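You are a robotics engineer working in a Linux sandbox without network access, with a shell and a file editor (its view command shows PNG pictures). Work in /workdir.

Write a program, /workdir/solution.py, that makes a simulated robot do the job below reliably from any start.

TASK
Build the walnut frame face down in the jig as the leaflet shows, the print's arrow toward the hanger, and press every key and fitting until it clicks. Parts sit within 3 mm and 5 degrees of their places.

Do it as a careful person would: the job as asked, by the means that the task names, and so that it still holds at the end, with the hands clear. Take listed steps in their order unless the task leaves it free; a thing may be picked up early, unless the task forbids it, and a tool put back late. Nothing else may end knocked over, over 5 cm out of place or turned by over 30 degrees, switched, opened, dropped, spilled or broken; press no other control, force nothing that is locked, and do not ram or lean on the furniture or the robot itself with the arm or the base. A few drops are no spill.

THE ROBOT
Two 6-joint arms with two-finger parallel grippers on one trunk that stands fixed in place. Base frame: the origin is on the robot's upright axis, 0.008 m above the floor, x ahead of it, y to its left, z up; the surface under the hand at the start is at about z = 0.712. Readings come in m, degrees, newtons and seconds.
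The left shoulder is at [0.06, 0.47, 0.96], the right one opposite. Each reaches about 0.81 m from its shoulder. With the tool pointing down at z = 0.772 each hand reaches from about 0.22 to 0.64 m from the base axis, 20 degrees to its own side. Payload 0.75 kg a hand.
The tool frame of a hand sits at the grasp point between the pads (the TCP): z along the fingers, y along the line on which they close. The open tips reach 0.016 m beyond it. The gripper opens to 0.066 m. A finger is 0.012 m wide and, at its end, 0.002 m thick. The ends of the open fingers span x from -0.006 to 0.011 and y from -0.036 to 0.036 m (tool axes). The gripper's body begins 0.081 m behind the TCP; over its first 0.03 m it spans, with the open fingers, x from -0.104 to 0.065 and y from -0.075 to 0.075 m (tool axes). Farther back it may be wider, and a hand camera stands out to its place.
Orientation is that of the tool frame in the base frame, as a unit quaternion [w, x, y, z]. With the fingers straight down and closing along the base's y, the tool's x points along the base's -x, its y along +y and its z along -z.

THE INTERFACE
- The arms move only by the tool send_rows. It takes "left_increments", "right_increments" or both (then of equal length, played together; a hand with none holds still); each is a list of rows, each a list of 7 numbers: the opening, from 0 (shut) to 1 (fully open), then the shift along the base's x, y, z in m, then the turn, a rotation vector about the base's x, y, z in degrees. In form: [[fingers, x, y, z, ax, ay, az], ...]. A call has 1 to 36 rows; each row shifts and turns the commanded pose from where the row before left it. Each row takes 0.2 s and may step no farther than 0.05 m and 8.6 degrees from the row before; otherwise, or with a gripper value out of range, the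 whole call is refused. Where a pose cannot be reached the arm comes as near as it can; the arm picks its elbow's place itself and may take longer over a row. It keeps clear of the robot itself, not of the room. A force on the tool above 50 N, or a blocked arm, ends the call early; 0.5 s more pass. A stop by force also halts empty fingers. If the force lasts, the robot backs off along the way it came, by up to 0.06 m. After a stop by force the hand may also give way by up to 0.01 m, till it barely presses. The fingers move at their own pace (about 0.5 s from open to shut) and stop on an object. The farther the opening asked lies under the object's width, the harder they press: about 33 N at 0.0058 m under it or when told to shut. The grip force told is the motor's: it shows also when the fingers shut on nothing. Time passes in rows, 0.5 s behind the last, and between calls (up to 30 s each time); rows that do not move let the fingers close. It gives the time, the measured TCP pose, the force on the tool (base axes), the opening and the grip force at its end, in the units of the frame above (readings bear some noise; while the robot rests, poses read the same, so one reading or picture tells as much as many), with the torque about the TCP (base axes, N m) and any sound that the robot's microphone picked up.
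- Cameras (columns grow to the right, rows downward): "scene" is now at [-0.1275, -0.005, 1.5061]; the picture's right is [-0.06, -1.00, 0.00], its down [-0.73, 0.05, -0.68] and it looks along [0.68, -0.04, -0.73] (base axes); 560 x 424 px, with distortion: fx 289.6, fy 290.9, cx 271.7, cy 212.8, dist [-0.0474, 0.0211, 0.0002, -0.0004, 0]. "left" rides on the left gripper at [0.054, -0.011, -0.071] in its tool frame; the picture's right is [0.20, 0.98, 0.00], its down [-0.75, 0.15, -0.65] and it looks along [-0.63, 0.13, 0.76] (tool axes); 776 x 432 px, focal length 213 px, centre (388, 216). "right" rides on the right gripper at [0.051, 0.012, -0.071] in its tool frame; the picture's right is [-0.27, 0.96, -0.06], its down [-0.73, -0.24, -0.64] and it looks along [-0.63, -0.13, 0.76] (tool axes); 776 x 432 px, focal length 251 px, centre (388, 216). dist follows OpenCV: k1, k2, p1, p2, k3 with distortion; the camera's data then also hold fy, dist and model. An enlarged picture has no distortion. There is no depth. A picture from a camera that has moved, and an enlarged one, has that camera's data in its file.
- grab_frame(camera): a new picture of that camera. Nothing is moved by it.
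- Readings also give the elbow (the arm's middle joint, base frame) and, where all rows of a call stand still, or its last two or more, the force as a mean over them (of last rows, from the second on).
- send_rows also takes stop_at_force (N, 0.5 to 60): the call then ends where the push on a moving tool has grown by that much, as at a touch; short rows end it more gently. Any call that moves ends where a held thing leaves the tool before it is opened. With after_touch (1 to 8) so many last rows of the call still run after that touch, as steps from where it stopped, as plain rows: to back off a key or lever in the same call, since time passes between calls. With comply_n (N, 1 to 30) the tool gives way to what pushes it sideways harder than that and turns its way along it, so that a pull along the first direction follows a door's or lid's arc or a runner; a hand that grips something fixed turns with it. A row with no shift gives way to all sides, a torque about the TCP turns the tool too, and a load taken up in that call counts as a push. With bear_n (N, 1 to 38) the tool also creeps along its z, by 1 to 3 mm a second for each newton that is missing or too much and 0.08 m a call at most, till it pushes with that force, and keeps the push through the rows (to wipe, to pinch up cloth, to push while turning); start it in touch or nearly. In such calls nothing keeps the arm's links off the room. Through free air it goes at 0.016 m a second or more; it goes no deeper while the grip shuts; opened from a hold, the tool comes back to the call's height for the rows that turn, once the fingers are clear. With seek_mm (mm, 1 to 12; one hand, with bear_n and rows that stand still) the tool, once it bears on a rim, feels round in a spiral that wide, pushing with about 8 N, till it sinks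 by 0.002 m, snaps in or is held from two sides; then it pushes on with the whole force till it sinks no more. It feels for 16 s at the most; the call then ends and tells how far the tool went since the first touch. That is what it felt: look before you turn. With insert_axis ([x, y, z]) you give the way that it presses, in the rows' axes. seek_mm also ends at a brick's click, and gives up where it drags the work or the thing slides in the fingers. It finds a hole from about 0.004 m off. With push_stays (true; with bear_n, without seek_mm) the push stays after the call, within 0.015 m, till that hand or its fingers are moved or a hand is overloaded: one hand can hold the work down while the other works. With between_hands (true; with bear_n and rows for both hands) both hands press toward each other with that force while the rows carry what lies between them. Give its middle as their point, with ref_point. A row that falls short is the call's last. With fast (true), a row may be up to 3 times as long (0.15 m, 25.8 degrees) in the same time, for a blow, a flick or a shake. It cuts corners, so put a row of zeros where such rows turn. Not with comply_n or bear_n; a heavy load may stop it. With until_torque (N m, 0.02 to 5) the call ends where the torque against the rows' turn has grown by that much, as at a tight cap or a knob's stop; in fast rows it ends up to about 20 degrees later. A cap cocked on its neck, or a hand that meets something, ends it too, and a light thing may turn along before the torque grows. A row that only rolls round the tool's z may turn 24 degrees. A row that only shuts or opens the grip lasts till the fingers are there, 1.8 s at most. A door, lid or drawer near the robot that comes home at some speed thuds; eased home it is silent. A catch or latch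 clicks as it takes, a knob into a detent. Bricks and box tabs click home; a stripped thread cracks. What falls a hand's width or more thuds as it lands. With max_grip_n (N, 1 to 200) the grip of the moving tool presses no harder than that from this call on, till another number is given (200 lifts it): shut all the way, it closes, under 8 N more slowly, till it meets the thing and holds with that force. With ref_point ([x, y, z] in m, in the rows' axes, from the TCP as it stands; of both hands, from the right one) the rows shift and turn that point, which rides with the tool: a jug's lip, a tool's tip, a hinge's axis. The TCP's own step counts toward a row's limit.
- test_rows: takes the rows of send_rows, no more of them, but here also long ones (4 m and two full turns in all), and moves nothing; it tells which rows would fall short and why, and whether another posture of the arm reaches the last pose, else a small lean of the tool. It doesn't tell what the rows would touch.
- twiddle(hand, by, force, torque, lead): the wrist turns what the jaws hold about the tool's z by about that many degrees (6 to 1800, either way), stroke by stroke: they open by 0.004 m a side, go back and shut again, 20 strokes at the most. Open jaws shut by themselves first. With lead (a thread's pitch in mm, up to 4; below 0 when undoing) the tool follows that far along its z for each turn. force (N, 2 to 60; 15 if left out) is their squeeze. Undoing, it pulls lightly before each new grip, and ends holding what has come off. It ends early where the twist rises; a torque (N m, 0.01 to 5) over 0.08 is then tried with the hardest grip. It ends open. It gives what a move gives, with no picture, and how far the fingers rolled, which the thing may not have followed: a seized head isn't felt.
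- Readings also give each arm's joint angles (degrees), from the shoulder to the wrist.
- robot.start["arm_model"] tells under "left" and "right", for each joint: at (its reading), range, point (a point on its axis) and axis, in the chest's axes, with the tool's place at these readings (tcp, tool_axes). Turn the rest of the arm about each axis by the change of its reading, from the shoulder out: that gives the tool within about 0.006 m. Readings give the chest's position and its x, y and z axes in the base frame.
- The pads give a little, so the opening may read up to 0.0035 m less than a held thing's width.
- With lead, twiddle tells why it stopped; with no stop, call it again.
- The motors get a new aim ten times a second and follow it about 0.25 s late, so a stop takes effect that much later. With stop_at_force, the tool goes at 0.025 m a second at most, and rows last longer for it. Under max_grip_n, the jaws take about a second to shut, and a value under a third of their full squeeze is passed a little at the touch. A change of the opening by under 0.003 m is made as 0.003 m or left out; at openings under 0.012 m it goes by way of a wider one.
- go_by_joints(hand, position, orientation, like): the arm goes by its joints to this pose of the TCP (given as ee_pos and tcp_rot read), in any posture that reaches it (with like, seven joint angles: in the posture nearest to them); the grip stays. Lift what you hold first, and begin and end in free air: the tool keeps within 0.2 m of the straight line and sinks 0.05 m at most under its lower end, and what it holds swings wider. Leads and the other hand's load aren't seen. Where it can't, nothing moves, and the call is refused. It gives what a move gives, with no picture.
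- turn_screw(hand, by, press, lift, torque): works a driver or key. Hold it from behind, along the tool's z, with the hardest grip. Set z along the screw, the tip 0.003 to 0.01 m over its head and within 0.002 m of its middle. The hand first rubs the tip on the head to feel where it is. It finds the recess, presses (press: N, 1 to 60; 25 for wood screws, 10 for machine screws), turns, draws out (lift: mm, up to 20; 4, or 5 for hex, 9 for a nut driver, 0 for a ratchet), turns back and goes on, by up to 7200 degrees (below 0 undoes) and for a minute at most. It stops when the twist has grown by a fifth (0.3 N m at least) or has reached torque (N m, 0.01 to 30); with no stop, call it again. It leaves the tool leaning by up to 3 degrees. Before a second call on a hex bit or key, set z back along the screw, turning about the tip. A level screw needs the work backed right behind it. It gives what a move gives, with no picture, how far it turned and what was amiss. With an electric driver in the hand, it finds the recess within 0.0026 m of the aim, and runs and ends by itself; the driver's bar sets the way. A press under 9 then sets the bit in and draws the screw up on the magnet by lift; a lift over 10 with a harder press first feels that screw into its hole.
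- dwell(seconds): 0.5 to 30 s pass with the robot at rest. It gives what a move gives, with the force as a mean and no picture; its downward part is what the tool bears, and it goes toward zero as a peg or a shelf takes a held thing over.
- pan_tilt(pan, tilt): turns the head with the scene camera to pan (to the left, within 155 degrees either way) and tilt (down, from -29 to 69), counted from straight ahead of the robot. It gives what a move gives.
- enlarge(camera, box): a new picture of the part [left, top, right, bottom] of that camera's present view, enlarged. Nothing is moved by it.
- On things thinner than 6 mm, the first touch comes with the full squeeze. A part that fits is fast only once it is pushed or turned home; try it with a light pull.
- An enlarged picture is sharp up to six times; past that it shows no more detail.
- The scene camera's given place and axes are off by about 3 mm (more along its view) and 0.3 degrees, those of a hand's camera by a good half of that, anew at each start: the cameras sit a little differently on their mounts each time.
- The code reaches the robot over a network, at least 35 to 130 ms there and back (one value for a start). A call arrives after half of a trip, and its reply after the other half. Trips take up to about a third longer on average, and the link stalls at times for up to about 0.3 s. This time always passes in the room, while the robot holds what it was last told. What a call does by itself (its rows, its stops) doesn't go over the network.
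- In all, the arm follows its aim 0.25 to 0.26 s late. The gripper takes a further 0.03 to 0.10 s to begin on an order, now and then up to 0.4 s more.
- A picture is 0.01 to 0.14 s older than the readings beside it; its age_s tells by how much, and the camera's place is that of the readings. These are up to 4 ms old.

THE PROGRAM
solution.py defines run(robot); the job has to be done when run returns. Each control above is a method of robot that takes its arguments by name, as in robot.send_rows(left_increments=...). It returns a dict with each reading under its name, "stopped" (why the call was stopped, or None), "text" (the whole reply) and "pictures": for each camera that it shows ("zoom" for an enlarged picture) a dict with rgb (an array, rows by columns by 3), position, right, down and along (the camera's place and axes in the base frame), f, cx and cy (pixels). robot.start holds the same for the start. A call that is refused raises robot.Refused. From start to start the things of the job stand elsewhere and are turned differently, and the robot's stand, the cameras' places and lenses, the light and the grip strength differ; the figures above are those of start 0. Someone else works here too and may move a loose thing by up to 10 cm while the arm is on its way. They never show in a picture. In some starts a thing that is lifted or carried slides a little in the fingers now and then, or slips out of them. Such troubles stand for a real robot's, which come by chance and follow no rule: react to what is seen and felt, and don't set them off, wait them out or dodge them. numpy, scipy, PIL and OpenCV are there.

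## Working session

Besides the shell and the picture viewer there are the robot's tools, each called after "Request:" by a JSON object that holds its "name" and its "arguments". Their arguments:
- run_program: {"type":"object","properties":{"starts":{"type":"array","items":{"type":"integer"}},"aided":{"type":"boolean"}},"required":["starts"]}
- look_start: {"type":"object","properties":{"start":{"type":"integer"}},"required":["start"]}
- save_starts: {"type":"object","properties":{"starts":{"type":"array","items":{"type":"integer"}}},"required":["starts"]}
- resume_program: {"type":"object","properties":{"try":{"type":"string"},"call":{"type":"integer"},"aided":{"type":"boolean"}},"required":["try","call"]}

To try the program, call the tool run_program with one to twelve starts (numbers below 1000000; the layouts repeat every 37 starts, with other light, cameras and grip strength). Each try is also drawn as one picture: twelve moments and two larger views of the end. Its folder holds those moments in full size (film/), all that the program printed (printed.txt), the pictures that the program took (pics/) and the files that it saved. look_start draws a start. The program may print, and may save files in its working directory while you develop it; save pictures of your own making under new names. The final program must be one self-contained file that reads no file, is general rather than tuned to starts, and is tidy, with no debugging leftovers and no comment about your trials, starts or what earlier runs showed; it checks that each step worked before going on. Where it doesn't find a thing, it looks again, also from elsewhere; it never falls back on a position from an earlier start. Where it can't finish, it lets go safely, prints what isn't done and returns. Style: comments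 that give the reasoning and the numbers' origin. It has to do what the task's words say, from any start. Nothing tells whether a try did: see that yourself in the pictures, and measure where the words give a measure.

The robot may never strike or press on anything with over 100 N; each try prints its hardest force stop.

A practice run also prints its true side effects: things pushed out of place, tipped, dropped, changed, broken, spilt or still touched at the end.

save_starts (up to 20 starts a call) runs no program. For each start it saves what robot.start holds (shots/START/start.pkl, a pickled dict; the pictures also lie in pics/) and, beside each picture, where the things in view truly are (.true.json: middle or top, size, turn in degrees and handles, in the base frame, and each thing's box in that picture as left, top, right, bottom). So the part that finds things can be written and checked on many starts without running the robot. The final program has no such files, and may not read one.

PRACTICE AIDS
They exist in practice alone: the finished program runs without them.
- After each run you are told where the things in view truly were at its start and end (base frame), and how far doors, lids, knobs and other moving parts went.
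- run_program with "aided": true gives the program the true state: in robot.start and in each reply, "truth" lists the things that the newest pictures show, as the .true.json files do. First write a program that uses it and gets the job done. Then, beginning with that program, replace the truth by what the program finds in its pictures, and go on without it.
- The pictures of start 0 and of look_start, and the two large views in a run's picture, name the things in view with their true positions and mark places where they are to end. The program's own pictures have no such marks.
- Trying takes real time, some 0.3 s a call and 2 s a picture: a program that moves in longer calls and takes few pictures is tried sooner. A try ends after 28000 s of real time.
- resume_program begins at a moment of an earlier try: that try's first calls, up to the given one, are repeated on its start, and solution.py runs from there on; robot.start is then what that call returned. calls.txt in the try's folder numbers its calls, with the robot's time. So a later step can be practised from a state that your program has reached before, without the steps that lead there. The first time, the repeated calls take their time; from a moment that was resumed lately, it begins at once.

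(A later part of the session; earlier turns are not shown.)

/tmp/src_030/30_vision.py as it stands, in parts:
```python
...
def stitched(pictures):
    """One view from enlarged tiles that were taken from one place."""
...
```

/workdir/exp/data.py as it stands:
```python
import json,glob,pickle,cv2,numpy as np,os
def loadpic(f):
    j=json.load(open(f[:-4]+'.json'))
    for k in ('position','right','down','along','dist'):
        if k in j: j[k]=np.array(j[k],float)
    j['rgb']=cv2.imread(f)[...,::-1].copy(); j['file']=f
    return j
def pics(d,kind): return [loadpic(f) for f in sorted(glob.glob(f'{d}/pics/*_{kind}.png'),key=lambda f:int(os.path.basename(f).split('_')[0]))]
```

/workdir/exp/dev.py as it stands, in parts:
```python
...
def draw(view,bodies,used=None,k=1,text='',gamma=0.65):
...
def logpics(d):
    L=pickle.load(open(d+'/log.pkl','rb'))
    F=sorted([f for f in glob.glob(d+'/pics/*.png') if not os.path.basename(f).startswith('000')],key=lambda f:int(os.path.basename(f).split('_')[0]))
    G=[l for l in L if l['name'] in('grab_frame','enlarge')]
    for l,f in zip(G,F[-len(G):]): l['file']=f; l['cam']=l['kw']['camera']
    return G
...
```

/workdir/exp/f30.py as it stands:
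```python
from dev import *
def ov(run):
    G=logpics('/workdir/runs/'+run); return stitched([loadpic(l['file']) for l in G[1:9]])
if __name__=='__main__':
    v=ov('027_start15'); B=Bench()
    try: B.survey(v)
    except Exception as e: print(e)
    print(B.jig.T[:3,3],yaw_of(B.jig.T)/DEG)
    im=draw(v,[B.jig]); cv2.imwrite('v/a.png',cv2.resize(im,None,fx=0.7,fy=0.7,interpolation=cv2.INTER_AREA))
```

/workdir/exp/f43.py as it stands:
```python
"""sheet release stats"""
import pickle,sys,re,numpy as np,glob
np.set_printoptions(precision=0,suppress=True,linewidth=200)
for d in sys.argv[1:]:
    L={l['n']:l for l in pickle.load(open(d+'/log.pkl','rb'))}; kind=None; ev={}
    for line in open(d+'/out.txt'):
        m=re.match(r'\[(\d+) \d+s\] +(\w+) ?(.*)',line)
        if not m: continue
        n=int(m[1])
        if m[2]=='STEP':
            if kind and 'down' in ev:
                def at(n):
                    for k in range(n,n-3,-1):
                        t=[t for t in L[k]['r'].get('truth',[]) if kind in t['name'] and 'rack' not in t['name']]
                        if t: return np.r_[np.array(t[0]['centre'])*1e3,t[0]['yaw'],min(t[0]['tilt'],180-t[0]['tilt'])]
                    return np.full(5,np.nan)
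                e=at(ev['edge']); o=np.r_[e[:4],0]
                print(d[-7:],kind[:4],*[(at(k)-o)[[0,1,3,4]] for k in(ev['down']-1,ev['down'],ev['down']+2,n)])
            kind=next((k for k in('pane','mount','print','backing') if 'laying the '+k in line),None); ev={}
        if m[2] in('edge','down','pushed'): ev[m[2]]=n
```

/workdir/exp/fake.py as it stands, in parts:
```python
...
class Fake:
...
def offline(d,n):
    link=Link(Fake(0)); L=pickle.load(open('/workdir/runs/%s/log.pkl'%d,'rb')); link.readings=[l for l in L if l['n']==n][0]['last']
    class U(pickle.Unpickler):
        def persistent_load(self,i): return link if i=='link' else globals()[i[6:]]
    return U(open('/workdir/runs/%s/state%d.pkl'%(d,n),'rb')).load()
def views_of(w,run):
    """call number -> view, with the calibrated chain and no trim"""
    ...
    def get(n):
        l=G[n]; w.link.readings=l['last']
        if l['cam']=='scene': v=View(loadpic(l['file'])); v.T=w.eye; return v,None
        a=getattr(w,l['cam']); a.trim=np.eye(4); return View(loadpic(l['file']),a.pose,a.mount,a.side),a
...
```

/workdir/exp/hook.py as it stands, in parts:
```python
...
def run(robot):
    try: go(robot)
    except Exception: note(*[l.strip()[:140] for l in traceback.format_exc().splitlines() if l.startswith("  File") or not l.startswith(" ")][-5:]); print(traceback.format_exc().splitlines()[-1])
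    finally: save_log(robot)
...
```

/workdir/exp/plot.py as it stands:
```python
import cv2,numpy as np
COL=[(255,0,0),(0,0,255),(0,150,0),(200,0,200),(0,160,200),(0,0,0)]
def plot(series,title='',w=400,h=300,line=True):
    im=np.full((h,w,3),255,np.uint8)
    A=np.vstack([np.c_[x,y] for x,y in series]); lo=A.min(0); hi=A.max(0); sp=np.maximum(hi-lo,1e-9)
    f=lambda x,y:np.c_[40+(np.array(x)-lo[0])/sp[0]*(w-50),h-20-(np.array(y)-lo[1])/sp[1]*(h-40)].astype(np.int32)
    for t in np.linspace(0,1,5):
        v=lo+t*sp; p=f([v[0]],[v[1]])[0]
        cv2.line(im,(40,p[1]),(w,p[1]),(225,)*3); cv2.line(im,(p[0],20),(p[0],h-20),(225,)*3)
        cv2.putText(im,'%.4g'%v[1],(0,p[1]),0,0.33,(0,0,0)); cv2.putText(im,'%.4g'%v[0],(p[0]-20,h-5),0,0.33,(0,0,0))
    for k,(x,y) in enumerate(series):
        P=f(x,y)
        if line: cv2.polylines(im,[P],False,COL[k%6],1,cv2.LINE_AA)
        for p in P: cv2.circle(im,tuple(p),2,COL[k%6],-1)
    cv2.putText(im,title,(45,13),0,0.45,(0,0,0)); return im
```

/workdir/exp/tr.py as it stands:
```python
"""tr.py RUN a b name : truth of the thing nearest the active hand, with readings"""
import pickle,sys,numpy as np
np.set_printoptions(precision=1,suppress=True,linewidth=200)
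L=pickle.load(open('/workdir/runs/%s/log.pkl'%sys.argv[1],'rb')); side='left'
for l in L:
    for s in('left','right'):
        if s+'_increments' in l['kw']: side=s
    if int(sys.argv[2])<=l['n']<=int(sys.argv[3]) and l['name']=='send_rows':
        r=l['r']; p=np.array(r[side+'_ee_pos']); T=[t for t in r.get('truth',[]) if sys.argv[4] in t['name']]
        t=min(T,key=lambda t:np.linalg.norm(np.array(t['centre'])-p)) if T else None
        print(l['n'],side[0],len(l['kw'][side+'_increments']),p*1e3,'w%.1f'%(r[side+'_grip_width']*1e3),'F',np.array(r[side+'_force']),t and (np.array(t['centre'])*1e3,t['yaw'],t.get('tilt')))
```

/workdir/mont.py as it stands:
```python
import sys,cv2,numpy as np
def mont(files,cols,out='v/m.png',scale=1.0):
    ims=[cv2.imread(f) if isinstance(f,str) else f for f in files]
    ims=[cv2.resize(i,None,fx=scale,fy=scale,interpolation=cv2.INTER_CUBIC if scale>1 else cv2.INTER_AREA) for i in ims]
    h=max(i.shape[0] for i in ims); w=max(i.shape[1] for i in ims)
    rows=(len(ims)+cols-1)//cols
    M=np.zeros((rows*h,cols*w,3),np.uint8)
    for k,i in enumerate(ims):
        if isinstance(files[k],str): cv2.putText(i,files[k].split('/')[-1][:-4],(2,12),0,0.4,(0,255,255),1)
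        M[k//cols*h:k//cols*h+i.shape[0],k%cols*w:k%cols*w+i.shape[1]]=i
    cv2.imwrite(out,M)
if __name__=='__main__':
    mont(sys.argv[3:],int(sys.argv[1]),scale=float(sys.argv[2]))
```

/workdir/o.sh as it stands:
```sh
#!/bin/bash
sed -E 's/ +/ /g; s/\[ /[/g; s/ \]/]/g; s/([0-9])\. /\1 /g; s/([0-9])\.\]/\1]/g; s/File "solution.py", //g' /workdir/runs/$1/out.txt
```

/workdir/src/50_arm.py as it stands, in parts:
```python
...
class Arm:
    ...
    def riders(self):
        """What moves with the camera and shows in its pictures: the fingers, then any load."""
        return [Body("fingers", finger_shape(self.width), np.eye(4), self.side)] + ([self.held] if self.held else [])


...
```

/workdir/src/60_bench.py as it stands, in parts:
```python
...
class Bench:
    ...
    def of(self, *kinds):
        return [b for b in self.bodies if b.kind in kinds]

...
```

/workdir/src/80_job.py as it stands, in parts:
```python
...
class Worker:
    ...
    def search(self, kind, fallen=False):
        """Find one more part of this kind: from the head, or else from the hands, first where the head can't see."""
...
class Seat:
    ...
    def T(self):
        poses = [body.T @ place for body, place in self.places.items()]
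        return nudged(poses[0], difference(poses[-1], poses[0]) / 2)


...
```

View /workdir/v/m.png

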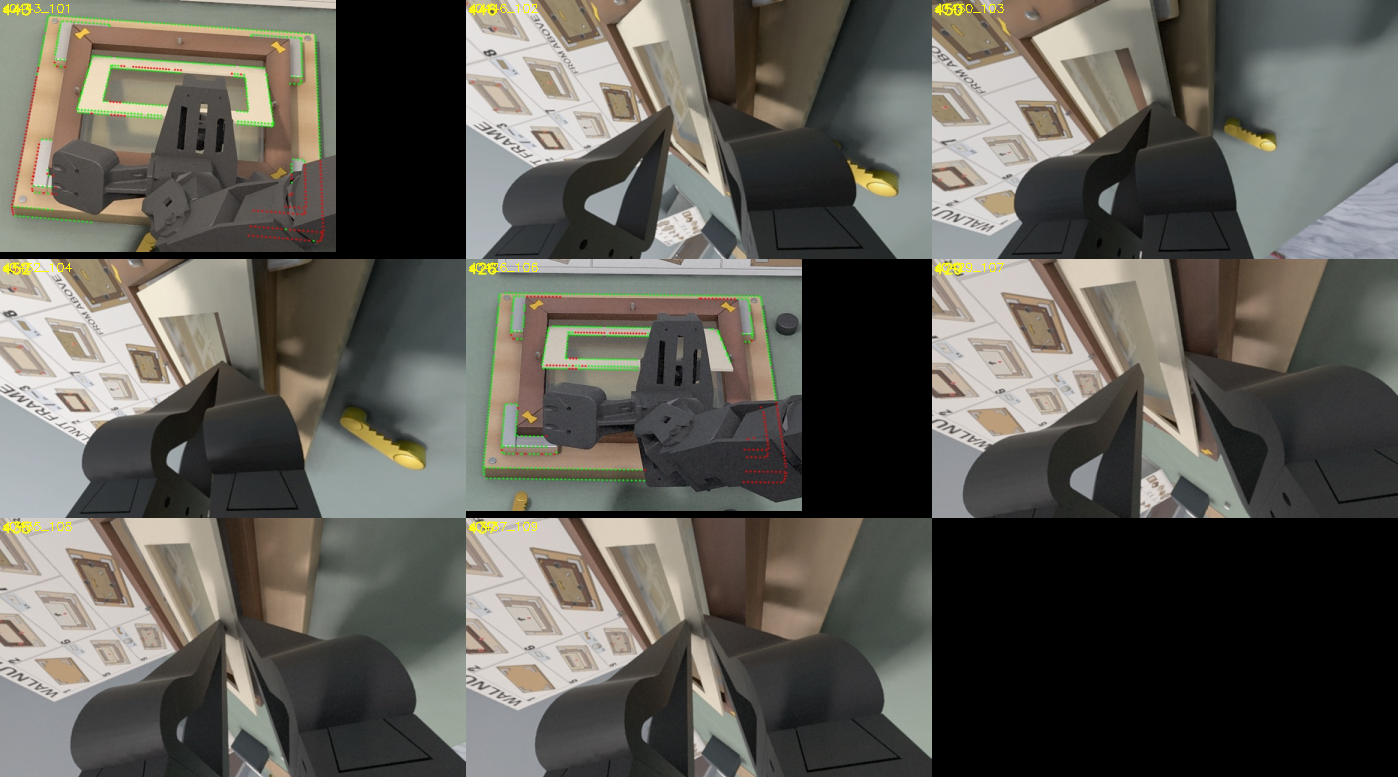

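```bash
cd /workdir && python3 mont.py 3 0.55 runs/032_start56/s0086* runs/032_start58/s0659* runs/032_start58/s0526* runs/032_start59/s0108* runs/032_start46/s0914* ; ./o.sh 032_start58 | grep -vE " lower |PRESS|saved" | sed -n '/STEP 20/,+18p' | cut -c1-150; cat exp/fake.py; cat exp/dev.py | head -30; ls runs/032_start58/pics | wc -l
```

```text
[481 943s] STEP 20 setting the buttons on
[481 943s] take button left (0, -10, 0, 5) [326 316 726]
[485 953s] look l [0 0 -0.1 -0 -0 -0] jig 0.00/0 | button 0.76/76 [-0 -0 0]
[490 957s] width 22.2 of 23.3 32.2
[492 967s] hold 0.68 280 [-0.22 0 -0.29 0.11 0.3 0.04]
[494 970s] look l [-0.6 -0.4 0.1 0.2 -0.2 0] jig 0.87/82 | button* 0.71/82 [-0.1 -0 0.2 0.1 -0.2 0] | short 0.89/46 [0.1 1.4 -0.2]
[499 974s] look l [-0 0.5 -0.2 -0.2 -0.1 -0.2] jig 0.80/82 | button* 0.69/81 [0.1 -0 -0.2 0.1 0.2 0.1] | short 0.91/55 [0.5 -0.2 0.9]
[502 979s] look l [-0.3 0 -1.1 -0 0.1 0.3] jig 0.81/64 | button* 0.74/80 [0 -0 0 -0.2 0.1 -0] | short 0.71/83 [-0.1 0.2 -0.8]
[502 979s] IN 0 [0.31 -0.23 -1.48 0.27 0.14 0.78] [-3.8 6.5 0.9]
[506 984s] look l [0.7 -0.1 0.5 0.2 0.2 -0.1] jig 0.85/120 | button 0.79/110 [0.3 0 0.4] | short 0.66/124 [0.2 0 -0.2]
[506 984s] DROPPED [-0.2 0.01 0.55 -0.05 -0.26 0.66]
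[506 984s] STEP 21 pressing the buttons
[510 990s] look l [-0.5 -0.4 -0 -0.1 -0.4 0.1] jig 0.95/194 | button 0.78/105 [-0 -0.4 0.3] | short 0.70/186 [0.1 -0.6 0.1]
[514 995s] >> None snap
[518 999s] look l [-0.4 0 0.2 0 0 0] jig 0.95/190 | button 0.72/104 [-0.3 0.2 0.1] | short 0.72/180 [0 0.3 0.1]
[518 999s] HOME [0.35 -0.11 0.23] 0.2638908188049208
[518 999s] STEP 22 setting the buttons on
[518 999s] take button right (0, -19, 0, 5) [641 -304 726]
[522 1009s] look r [0 0 0.7 -0 -0 -0] jig 0.00/0 | button 0.56/64 [-0 -0 0.1]
from dev import *
class Fake:
    Refused=KeyError
    def __init__(s,k): s.start=pickle.load(open('/workdir/shots/%d/start.pkl'%k,'rb'))
def fake_worker(k,B):
    w=Worker(Fake(k)); w.bench=B
    for a in w.arms: a.bench=B
    return w
if __name__=='__main__':
    v,B=pickle.load(open('/tmp/f14.pkl','rb'))[0]; w=fake_worker(0,B)
    t=time.time(); print(w.left.room(w.left.joints),time.time()-t)
    for a,p in ((w.left,(0.45,0.3,0.8)),(w.right,(0.45,0.0,0.8)),(w.right,(.25,-.58,1.02))):
        t=time.time(); P=a.route(a.within_reach(pose(tool_axes(-30*a.sign,10),p))); print(len(P),time.time()-t,len(a.rows(P,.04)))
def offline(d,n):
    link=Link(Fake(0)); L=pickle.load(open('/workdir/runs/%s/log.pkl'%d,'rb')); link.readings=[l for l in L if l['n']==n][0]['last']
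    class U(pickle.Unpickler):
        def persistent_load(self,i): return link if i=='link' else globals()[i[6:]]
    return U(open('/workdir/runs/%s/state%d.pkl'%(d,n),'rb')).load()
def views_of(w,run):
    """call number -> view, with the calibrated chain and no trim"""
    G={l['n']:l for l in logpics('/workdir/runs/'+run)}
    def get(n):
        l=G[n]; w.link.readings=l['last']
        if l['cam']=='scene': v=View(loadpic(l['file'])); v.T=w.eye; return v,None
        a=getattr(w,l['cam']); a.trim=np.eye(4); return View(loadpic(l['file']),a.pose,a.mount,a.side),a
    return get
import sys,glob,os,time,pickle,json
sys.path.insert(0,'/workdir/exp'); sys.path.insert(0,'/workdir')
for _f in sorted(glob.glob('/workdir/src/*.py')): exec(compile(open(_f).read(),_f,'exec'))
from data import loadpic,pics
from mont import mont
from plot import plot
np.set_printoptions(precision=2,suppress=True,linewidth=200)
def draw(view,bodies,used=None,k=1,text='',gamma=0.65):
    im=(255*(view.rgb[...,::-1]/255.)**gamma).astype(np.uint8).copy()
    if k!=1: im=cv2.resize(im,None,fx=k,fy=k,interpolation=cv2.INTER_CUBIC)
    for b in used or bodies:
        e=Edges(view,b,bodies)
        if not len(e): continue
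        e.measure(3)
        for p,s in zip(e.uv,e.support()):
            cv2.circle(im,tuple(np.round(((p+.5)*k-.5)*16).astype(int)),10,(0,255,0) if s>0.3 else (0,0,255),-1,cv2.LINE_AA,4)
    cv2.putText(im,text,(3,14),0,0.5,(0,255,255)); return im
def tw(t): return np.r_[t[:3]/MM,t[3:]/DEG]
def logpics(d):
    L=pickle.load(open(d+'/log.pkl','rb'))
    F=sorted([f for f in glob.glob(d+'/pics/*.png') if not os.path.basename(f).startswith('000')],key=lambda f:int(os.path.basename(f).split('_')[0]))
    G=[l for l in L if l['name'] in('grab_frame','enlarge')]
    for l,f in zip(G,F[-len(G):]): l['file']=f; l['cam']=l['kw']['camera']
    return G
from scipy.spatial import cKDTree
def refine(items,names,maker,reach=4,prior=2.0):
    """items: (views, body, bodies, basis, arg) with the body's own pose free by basis. One Gauss-Newton step on DIM."""
    H=np.eye(len(names))/prior**2; g=np.zeros(len(names)); cache={}
    for views,body,bodies,basis,arg in items:
        if arg not in cache:
588
```

View /workdir/v/m.png

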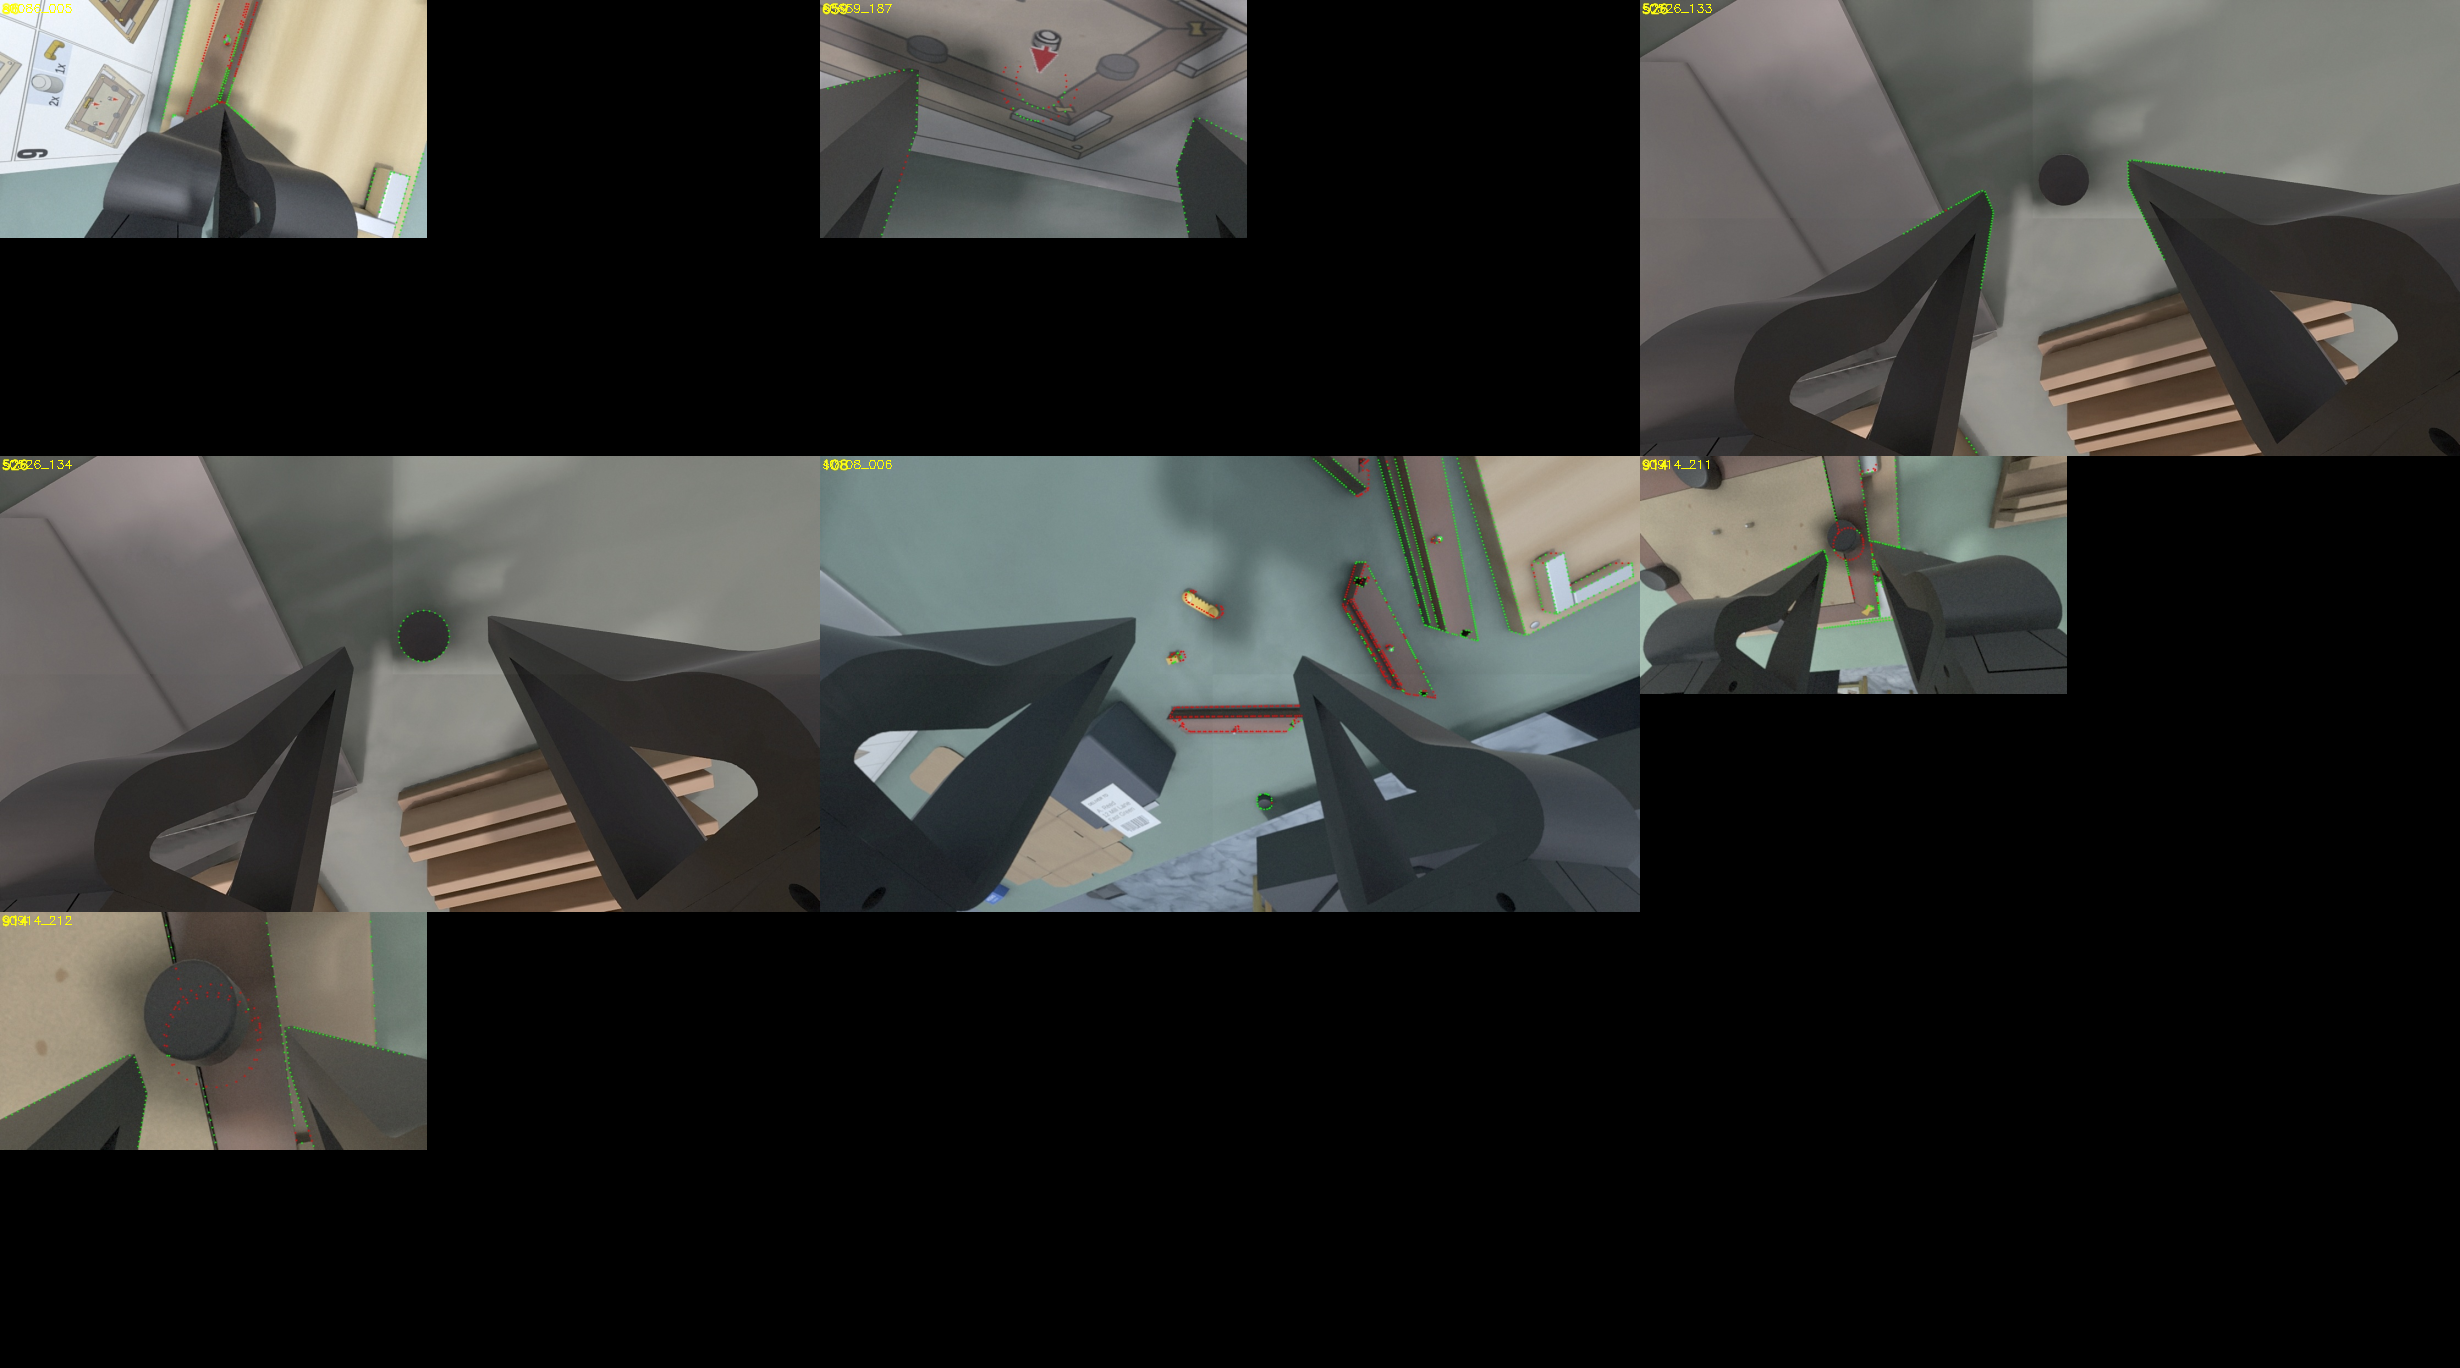

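```bash
cd /workdir
cat > exp/f44.py <<'EOF'
"""spot matches by kind"""
import re,sys,collections
R=collections.defaultdict(list)
for d in sys.argv[1:]:
    L=open(d+'/out.txt').read().splitlines()
    for a,b in zip(L,L[1:]):
        m=re.search(r'take (\w+)',a)
        if m:
            k=re.search(m[1]+r' (\d\.\d+)/(\d+)',b); R[m[1]].append(int(float(k[1])*100) if k else 0)
for k,v in R.items(): print(k,sorted(v))
EOF
python3 exp/f44.py runs/032_start* runs/030_start*; python3 exp/tr.py 032_start46 905 913 "button" | cut -c1-130;  ./o.sh 032_start46 | grep -E "^\[(90[0-9]|91[0-4]) " | cut -c1-200
cat > exp/f45.py <<'EOF'
from fake import *
w=offline('032_start46',564); get=views_of(w,'032_start46')
G=[l['n'] for l in logpics('/workdir/runs/032_start46') if 564<l['n']<582]; print(G)
v,a=get(G[0]); ims=[draw(v,w.bench.bodies+a.riders(),None)]
w=offline('032_start58',655); get=views_of(w,'032_start58')
G=[l for l in logpics('/workdir/runs/032_start58') if 666<l['n']<=675]
v=stitched([loadpic(l['file']) for l in G]); v.T=w.eye; ims.append(cv2.resize(draw(v,w.bench.bodies,None),None,fx=.7,fy=.7,interpolation=cv2.INTER_AREA))
print([(b.kind,(b.middle*1e3).round()) for b in w.bench.of('buffer','leaflet','jig')], w.bench.of('leaflet')[0].T[:3,3])
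cv2.imwrite('v/a.png',ims[0]); cv2.imwrite('v/b.png',ims[1])
EOF
python3 exp/f45.py; python3 mont.py 1 1 v/a.png v/b.png
```

```text
long [66, 80, 83, 89, 90, 94, 95, 95, 96, 96, 96, 96, 96, 96, 96, 96, 96, 96, 96, 97, 97, 97, 97, 97, 97, 97, 98, 98, 98, 98, 98, 98, 98, 98, 98, 98, 98, 98, 98, 98, 98, 99, 99, 99, 99, 99, 99, 99, 100]
short [0, 63, 67, 87, 88, 89, 91, 92, 92, 92, 94, 95, 95, 95, 95, 95, 95, 95, 96, 96, 96, 96, 96, 96, 96, 97, 97, 97, 97, 97, 97, 97, 97, 97, 97, 97, 98, 98, 98, 98, 98, 98, 98, 98, 98, 98, 99, 99, 99, 99, 99, 99, 100]
key [92, 93, 94, 95, 95, 96, 97, 97, 98, 99, 99, 99, 99, 99, 99, 99, 99, 99, 99, 99, 99, 99, 100, 100, 100, 100, 100, 100, 100, 100, 100, 100, 100, 100, 100, 100, 100, 100, 100, 100, 100, 100, 100, 100, 100, 100, 100, 100, 100, 100, 100, 100, 100, 100, 100, 100, 100, 100, 100, 100, 100, 100, 100, 100, 100, 100, 100, 100, 100, 100, 100, 100, 100, 100, 100, 100, 100, 100, 100, 100, 100]
button [0, 0, 0, 0, 0, 0, 0, 0, 0, 0, 0, 35, 37, 37, 37, 39, 40, 41, 41, 41, 43, 44, 47, 49, 50, 50, 51, 51, 51, 52, 52, 53, 54, 55, 55, 56, 56, 56, 59, 61, 63, 63, 64, 66, 68, 68, 70, 70, 71, 73, 74, 74, 74, 75, 75, 76, 76, 76, 76, 77, 78, 79, 79, 79, 79, 79, 80, 80, 80, 80, 80, 80, 82, 82, 83, 83, 83, 84, 84, 86, 86, 88, 89]
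buffer [47, 64, 68, 69, 71, 73, 75, 78, 79, 82, 83, 84, 84, 86, 87, 87, 88, 88, 91, 95]
hanger [81, 82, 86, 86, 87, 88, 91, 94, 95, 96, 99, 99, 100]
905 r 2 [ 535.2 -172.3  785.4] w21.4 F [-6.9 -4.5  1.4] (array([ 542., -175.,  772.]), -170.0, 0)
908 r 3 [ 536.3 -170.8  778.9] w21.4 F [2.7 0.3 3.7] (array([ 543., -174.,  766.]), -171.0, 1)
911 r 3 [ 534.5 -172.   775.9] w32.5 F [2.9 1.8 2. ] (array([ 547., -171.,  763.]), -174.0, 29)
912 r 4 [ 532.2 -172.3  789.9] w32.5 F [-1.2 -0.1 -3. ] (array([ 547., -171.,  763.]), -174.0, 29)
[901 1702s] hold 0.68 280 [-0.38 -0.02 -0.33 -0.12 0.41 -0.04]
[903 1705s] look r [-0.2 -0.3 -2.4 -0.1 0.5 -0.2] jig 0.94/86 | button* 0.65/84 [-0.1 0 0.2 0 -0 -0] | short 0.81/101 [-0.1 -0.1 0.6]
[905 1707s] lower 2 [-0.3 0 -0.5 0.3 -0.2 -0.2] [-6.9 -4.5 1.4]
[907 1708s] look r [0.7 -0.2 -0.6 -0.2 0.5 0.1] jig 0.93/76 | button* 0.60/83 [0 -0 -0 0.1 -0 0] | short 0.87/89 [0.3 -0.1 0.1]
[910 1712s] look r [0.2 -0.2 -0.1 -0.1 0.3 0.1] jig 0.76/68 | button* 0.59/83 [-0.1 -0 0.1 -0.1 0.1 0] | short 0.94/90 [0.4 -0.1 -0]
[910 1712s] IN 0 [1.54 1.02 -0.96 -0.25 0.37 -0.08] [2.7 0.3 3.7]
[914 1716s] look r [0.1 0.4 -0.4 0 0 -0.2] jig 0.94/94 | button 0.05/104 [0.4 0.5 0.1] | short 0.78/135 [-0.1 0 -0.1]
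[914 1716s] TROUBLE the button did not stay in its seat
[568, 569, 570, 571, 572, 575, 576, 577, 578, 579, 580, 581]
[('jig', array([423., -32., 734.])), ('leaflet', array([668., -26., 850.])), ('buffer', array([ 584., -122.,  727.])), ('buffer', array([594., 111., 727.]))] [ 0.59 -0.02  0.72]
```

View /workdir/v/m.png

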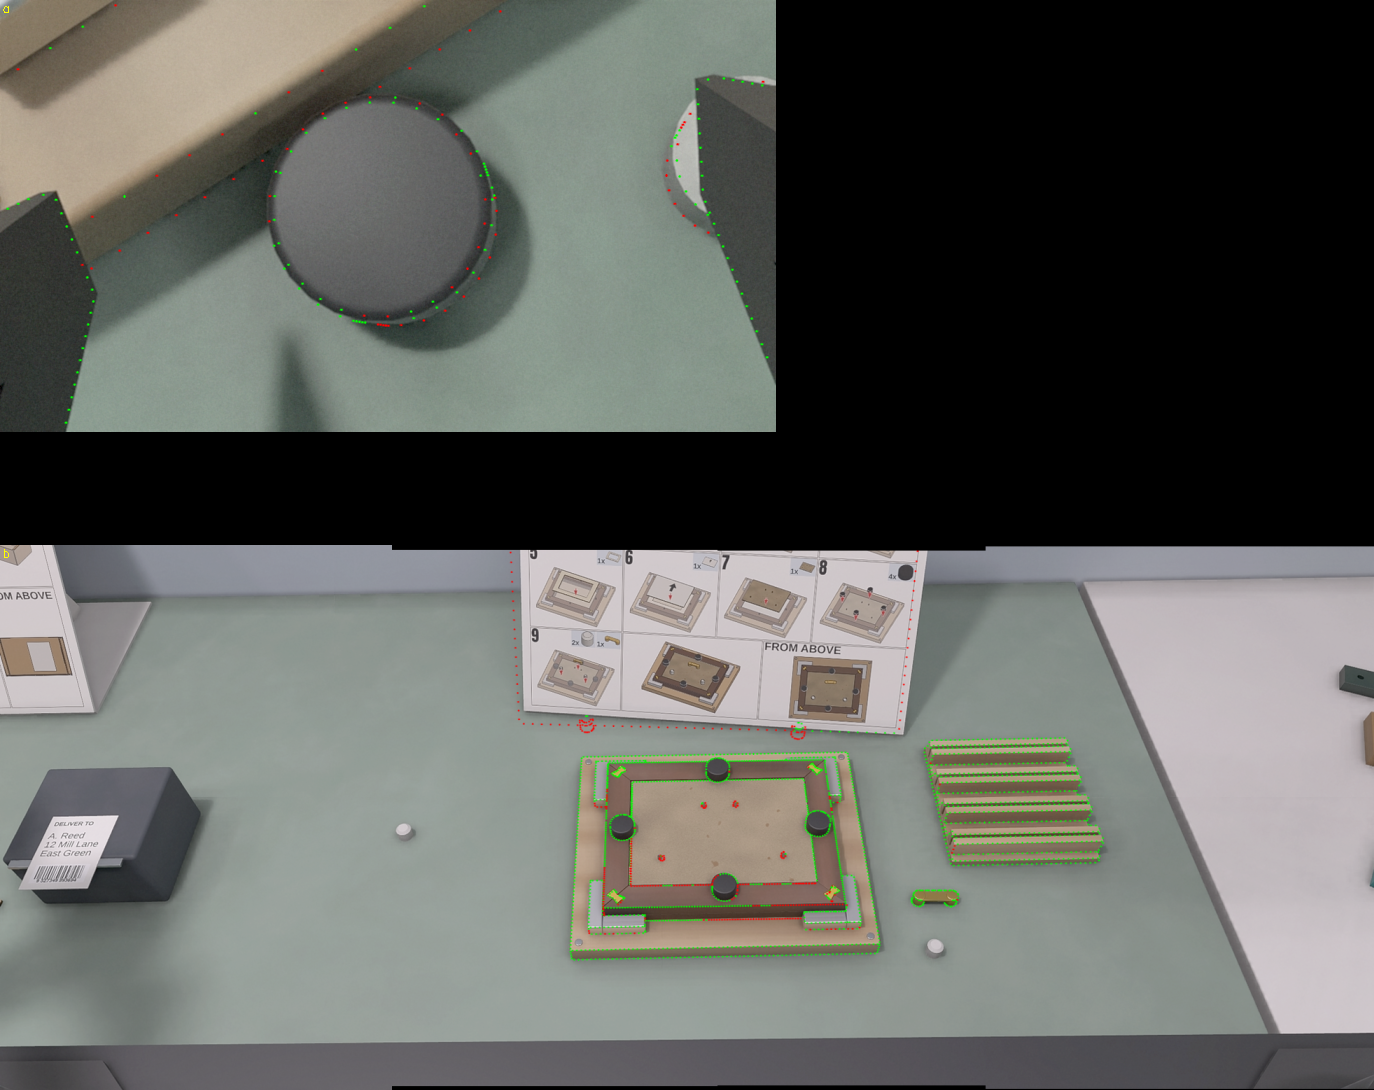

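```bash
cd /workdir
cat exp/f36.py; cat exp/f39.py; sed -n 72,112p src/20_shapes.py; ls -d runs/02[6-9]* runs/03* | tr '\n' ' '; df -h /workdir | tail -1
```

```text
"""survey on all saved overviews"""
from f30 import *
from multiprocessing import Pool
def view_of(k):
    for r in ('028','027','026'):
        if os.path.exists('runs/%s_start%d'%(r,k)): return ov('%s_start%d'%(r,k))
    return pickle.load(open('/tmp/f14.pkl','rb'))[k][0]
def one(k):
    v=view_of(k); B=Bench(); t=time.time()
    try: B.survey(v)
    except Trouble as e: return '%d %s'%(k,e)
    return '%d s=%.3f %s %.0fs'%(k,B.scale,[kind for kind,n in LOOSE.items() for _ in range(n-len(B.of(kind)))],time.time()-t)
if __name__=='__main__': print(*Pool(2).map(one,[int(a) for a in sys.argv[1:]] or range(27)),sep='; ')
from f36 import *
def one(k):
    v=view_of(k); B=Bench(); B.survey(v); out=[]
    for kind in ('hanger','key','button','buffer'):
        L=B.of(kind); out+=[crop(v,B.bodies,b,52,1.5,text=str(k),raw=True) for b in L]+[np.zeros((52,52,3),np.uint8)]*(LOOSE[kind]-len(L))
    l=inv(B.jig.T)@B.of('leaflet')[0].T
    return np.hstack(out),'%d:%s %.0f'%(k,(l[:2,3]*1e3).round(),yaw_of(l)/DEG)
R=Pool(2).map(one,range(27)); I=[r[0] for r in R]+[R[0][0]*0]; print(*[r[1] for r in R],sep='; ')
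cv2.imwrite('v/a.png',np.hstack([np.vstack(I[:14]),np.vstack(I[14:])]))

def key_pieces():
    D = DIM
    l, a, b = D["key_l"], D["key_a"], D["key_b"]
    return [(prism([(0, -a), (s * l, -b), (s * l, b), (0, a)], 0, D["key_z"]), "brass") for s in (1, -1)]


def hanger_pieces():
    """Two bosses on the x axis and a bar between them, with its teeth toward -y."""
    D = DIM
    w = D["bar_w"]
    pieces = [(lathe([(D["boss_r"], 0), (D["boss_r"], D["boss_z"])], s * D["boss_at"]), "brass") for s in (1, -1)]
    pieces.append((box((-D["boss_at"], D["boss_at"]), (D["tooth"] - w, w), (D["bar_lo"], D["bar_hi"])), "brass"))
    pieces.append((box((-D["boss_at"], D["boss_at"]), (-w, D["tooth"] - w), (D["bar_lo"], D["bar_hi"])), "unknown"))
    return pieces


def sheet_pieces(kind):
    """Origin in the middle of the face that will lie down; x toward the edge that will be the top."""
    D = DIM
    x, y, z = D["sheet_x"], D["sheet_y"], (0, D["pane_z" if kind == "pane" else "sheet_z"])
    if kind == "mount":
        a, b = D["window_x"], D["window_y"]
        return [(box(xs, ys, z) * (s, s, 1), "card") for xs, ys in (((a, x), (-y, y)), ((-a, a), (b, y))) for s in (1, -1)]
    pieces = [(box((-x, x), (-y, y), z), {"pane": "glass", "print": "white", "backing": "board"}[kind])]
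    if kind == "backing":
        spots = (D["hanger_x"], D["boss_at"]), (D["buffer_x"], D["buffer_y"])
        pieces += [stud(a, s * b, z[1], 6) for a, b in spots for s in (1, -1)]
    return pieces


def rack_pieces():
    """A base with a pair of rails for each of four slots. Origin in the middle of its bottom."""
    D = DIM
    y = (-D["rack_y"], D["rack_y"])
    rails = [box(k * D["slot"] + s * np.array([D["rail_in"], D["rail_out"]]), y, (D["rack_z"], D["rail_z"]))
             for k in (-1.5, -0.5, 0.5, 1.5) for s in (1, -1)]
    return [(p, "ply") for p in [box((-D["rack_x"], D["rack_x"]), y, (0, D["rack_z"]))] + rails]


@functools.lru_cache(maxsize=None)
runs/026_start0 runs/026_start1 runs/026_start2 runs/026_start4 runs/026_start5 runs/026_start7 runs/027_start12 runs/027_start13 runs/027_start14 runs/027_start15 runs/027_start16 runs/027_start17 runs/027_start18 runs/027_start19 runs/027_start20 runs/027_start21 runs/028_start0 runs/028_start1 runs/028_start15 runs/028_start22 runs/028_start23 runs/028_start24 runs/028_start25 runs/028_start26 runs/028_start3 runs/028_start5 runs/028_start8 runs/029_start20 runs/030_start1 runs/030_start13 runs/030_start19 runs/030_start20 runs/030_start4 runs/030_start5 runs/031_start20 runs/032_start38 runs/032_start43 runs/032_start46 runs/032_start49 runs/032_start52 runs/032_start55 runs/032_start56 runs/032_start57 runs/032_start58 runs/032_start59 runs/032_start60 runs/032_start61 /dev/vda        252G  9.9G   72G  13% /
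```

```bash
cd /workdir && cat exp/f30.py; sed -n 112,153p src/20_shapes.py; sed -n '/^class Solid/,$p' src/10_geometry.py
```

```text
from dev import *
def ov(run):
    G=logpics('/workdir/runs/'+run); return stitched([loadpic(l['file']) for l in G[1:9]])
if __name__=='__main__':
    v=ov('027_start15'); B=Bench()
    try: B.survey(v)
    except Exception as e: print(e)
    print(B.jig.T[:3,3],yaw_of(B.jig.T)/DEG)
    im=draw(v,[B.jig]); cv2.imwrite('v/a.png',cv2.resize(im,None,fx=0.7,fy=0.7,interpolation=cv2.INTER_AREA))
@functools.lru_cache(maxsize=None)
def make_shape(kind, scale):
    D = DIM
    pieces, spacing = {
        "jig": lambda: (jig_pieces(), 4),
        "long": lambda: (moulding_pieces(D["long"]), 2.5),
        "short": lambda: (moulding_pieces(D["short"]), 2.5),
        "key": lambda: (key_pieces(), 1),
        "button": lambda: ([(lathe([(D["button_r"] - 0.7, 0), (D["button_r"], 0.7), (D["button_r"], D["button_z"] - 0.7), (D["button_r"] - 0.7, D["button_z"])]), "black")], 2),
        "buffer": lambda: ([(lathe([(D["buffer_r"], 0), (D["buffer_r"], D["buffer_m"]), (D["buffer_t"], D["buffer_z"])]), "white")], 1.5),
        "hanger": lambda: (hanger_pieces(), 1.5),
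        "rack": lambda: (rack_pieces(), 5),
    }.get(kind, lambda: (sheet_pieces(kind), 3))()
    return Shape([Solid(p * scale * MM, m) for p, m in pieces], spacing * scale * MM)


@functools.lru_cache(maxsize=None)
def finger_shape(opening):
    """Both fingers in the tool frame: an exact tip, and a generous hull that only hides things."""
    D = DIM
    solids = []
    for side in (1, -1):
        def section(z, grow=0.0):
            k = (D["tip_z"] - z) / 66
            return box((D["tip_a"] + k * (D["root_a"] - D["tip_a"]) - grow, D["tip_b"] + k * (D["root_b"] - D["tip_b"]) + grow),
                       (D["tip_in"] + k * D["root_in"], D["tip_t"] + k * (D["root_t"] - D["tip_t"]) + grow), (z,))
        for points, material in ((np.r_[section(D["tip_z"]), section(-15)], "finger"),
                                 (np.r_[section(-15), section(-48, 4), section(-80, -4)], "unknown")):
            solids.append(Solid((points * MM + EY * opening / 2) * (1, side, 1), material))
    return Shape(solids, 1.2 * MM)



@functools.lru_cache(maxsize=None)
def hand_shape(opening, oversize):
    """The whole hand in the tool frame: the fingers; and rail, camera, bracket and wrist, so many mm oversize."""
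    blocks = [np.r_[box((-21, 21), (-35, 35), (-111, -81)), box((-14, 14), (-75, 75), (-105, -81))],
              np.r_[box((47, 65), (-21, 21), (-87, -66)), box((20,), (-15, 15), (-107, -85))],
              np.r_[box((-104,), (-22, 22), (-120, -92)), box((-25,), (-22, 22), (-145, -109))],
              box((-26, 26), (-31, 31), (-210, -115))]
    blocks = [(b[:, None] + box(*[(-oversize, oversize)] * 3)).reshape(-1, 3) for b in blocks]
    return Shape(finger_shape(opening).solids + [Solid(b * MM, "unknown") for b in blocks], 5 * MM, 2 * MM)
class Solid:
    """A convex piece of one material: the hull of some points."""

    def __init__(self, points, material):
        self.points = points = np.asarray(points, float)
        self.material = MATERIALS.index(material)
        hull = ConvexHull(points)
        normals = hull.equations[:, :3]
        face = np.argmax(normals @ normals.T > 0.99999, axis=1)
        planes = hull.equations[np.unique(face)]
        self.normals, self.offsets = planes[:, :3], planes[:, 3]
        edges = {tuple(sorted(np.delete(hull.simplices[i], k)))
                 for i in range(len(face)) for k, j in enumerate(hull.neighbors[i])
                 if face[i] != face[j]}
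        self.edges = points[np.array(sorted(edges))]
        self.low, self.high = points.min(0), points.max(0)
        self.centre = (self.low + self.high) / 2
        self.radius = norm(points - self.centre).max()

    def distance(self, points):
        """Signed distance to the nearest face plane: a lower bound that is negative inside."""
        return (points @ self.normals.T + self.offsets).max(-1)


class Shape:
    """Convex pieces, with points (and directions) sampled along their edges."""

    def __init__(self, solids, spacing, grain=4 * MM):
        self.solids = solids
        points, directions = [], []
        for a, b in np.concatenate([s.edges for s in solids]):
            n = max(1, int(norm(b - a) / spacing + 0.37))
            points.append(a + np.outer((np.arange(n) + 0.5) / n, b - a))
            directions.append(np.tile(unit(b - a), (n, 1)))
        self.points, self.directions = np.concatenate(points), np.concatenate(directions)
        self.corners = np.concatenate([s.points for s in solids])
        self.low, self.high = self.corners.min(0), self.corners.max(0)
        self.centre = (self.low + self.high) / 2
        self.radius = norm(self.corners - self.centre).max()
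        both = np.r_[self.corners, self.points]
        self.probes = both[np.unique(np.round(both / grain), axis=0, return_index=True)[1]]


class Body:
    """A shape at a pose: in the base frame, or in the tool frame of the hand that has it."""

    def __init__(self, kind, shape, T, hand=None):
        self.kind, self.shape, self.T, self.hand = kind, shape, T, hand

    @property
    def middle(self):
        return apply(self.T, self.shape.centre)

    def distance(self, points, limit=0.03):
        local = apply(inv(self.T), points)
        out = np.full(len(local), limit)
        near = np.flatnonzero(((local > self.shape.low - limit) & (local < self.shape.high + limit)).all(1))
        if len(near):
            out[near] = np.minimum(limit, np.min([s.distance(local[near]) for s in self.shape.solids], 0))
        return out

    def gap(self, other, limit=0.03):
        """The room between two bodies, up to limit."""
        if norm(self.middle - other.middle) > self.shape.radius + other.shape.radius + limit:
            return limit
        return min(a.distance(apply(b.T, b.shape.probes), limit).min() for a, b in ((self, other), (other, self)))

    def at(self, T):
        return Body(self.kind, self.shape, T)
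```

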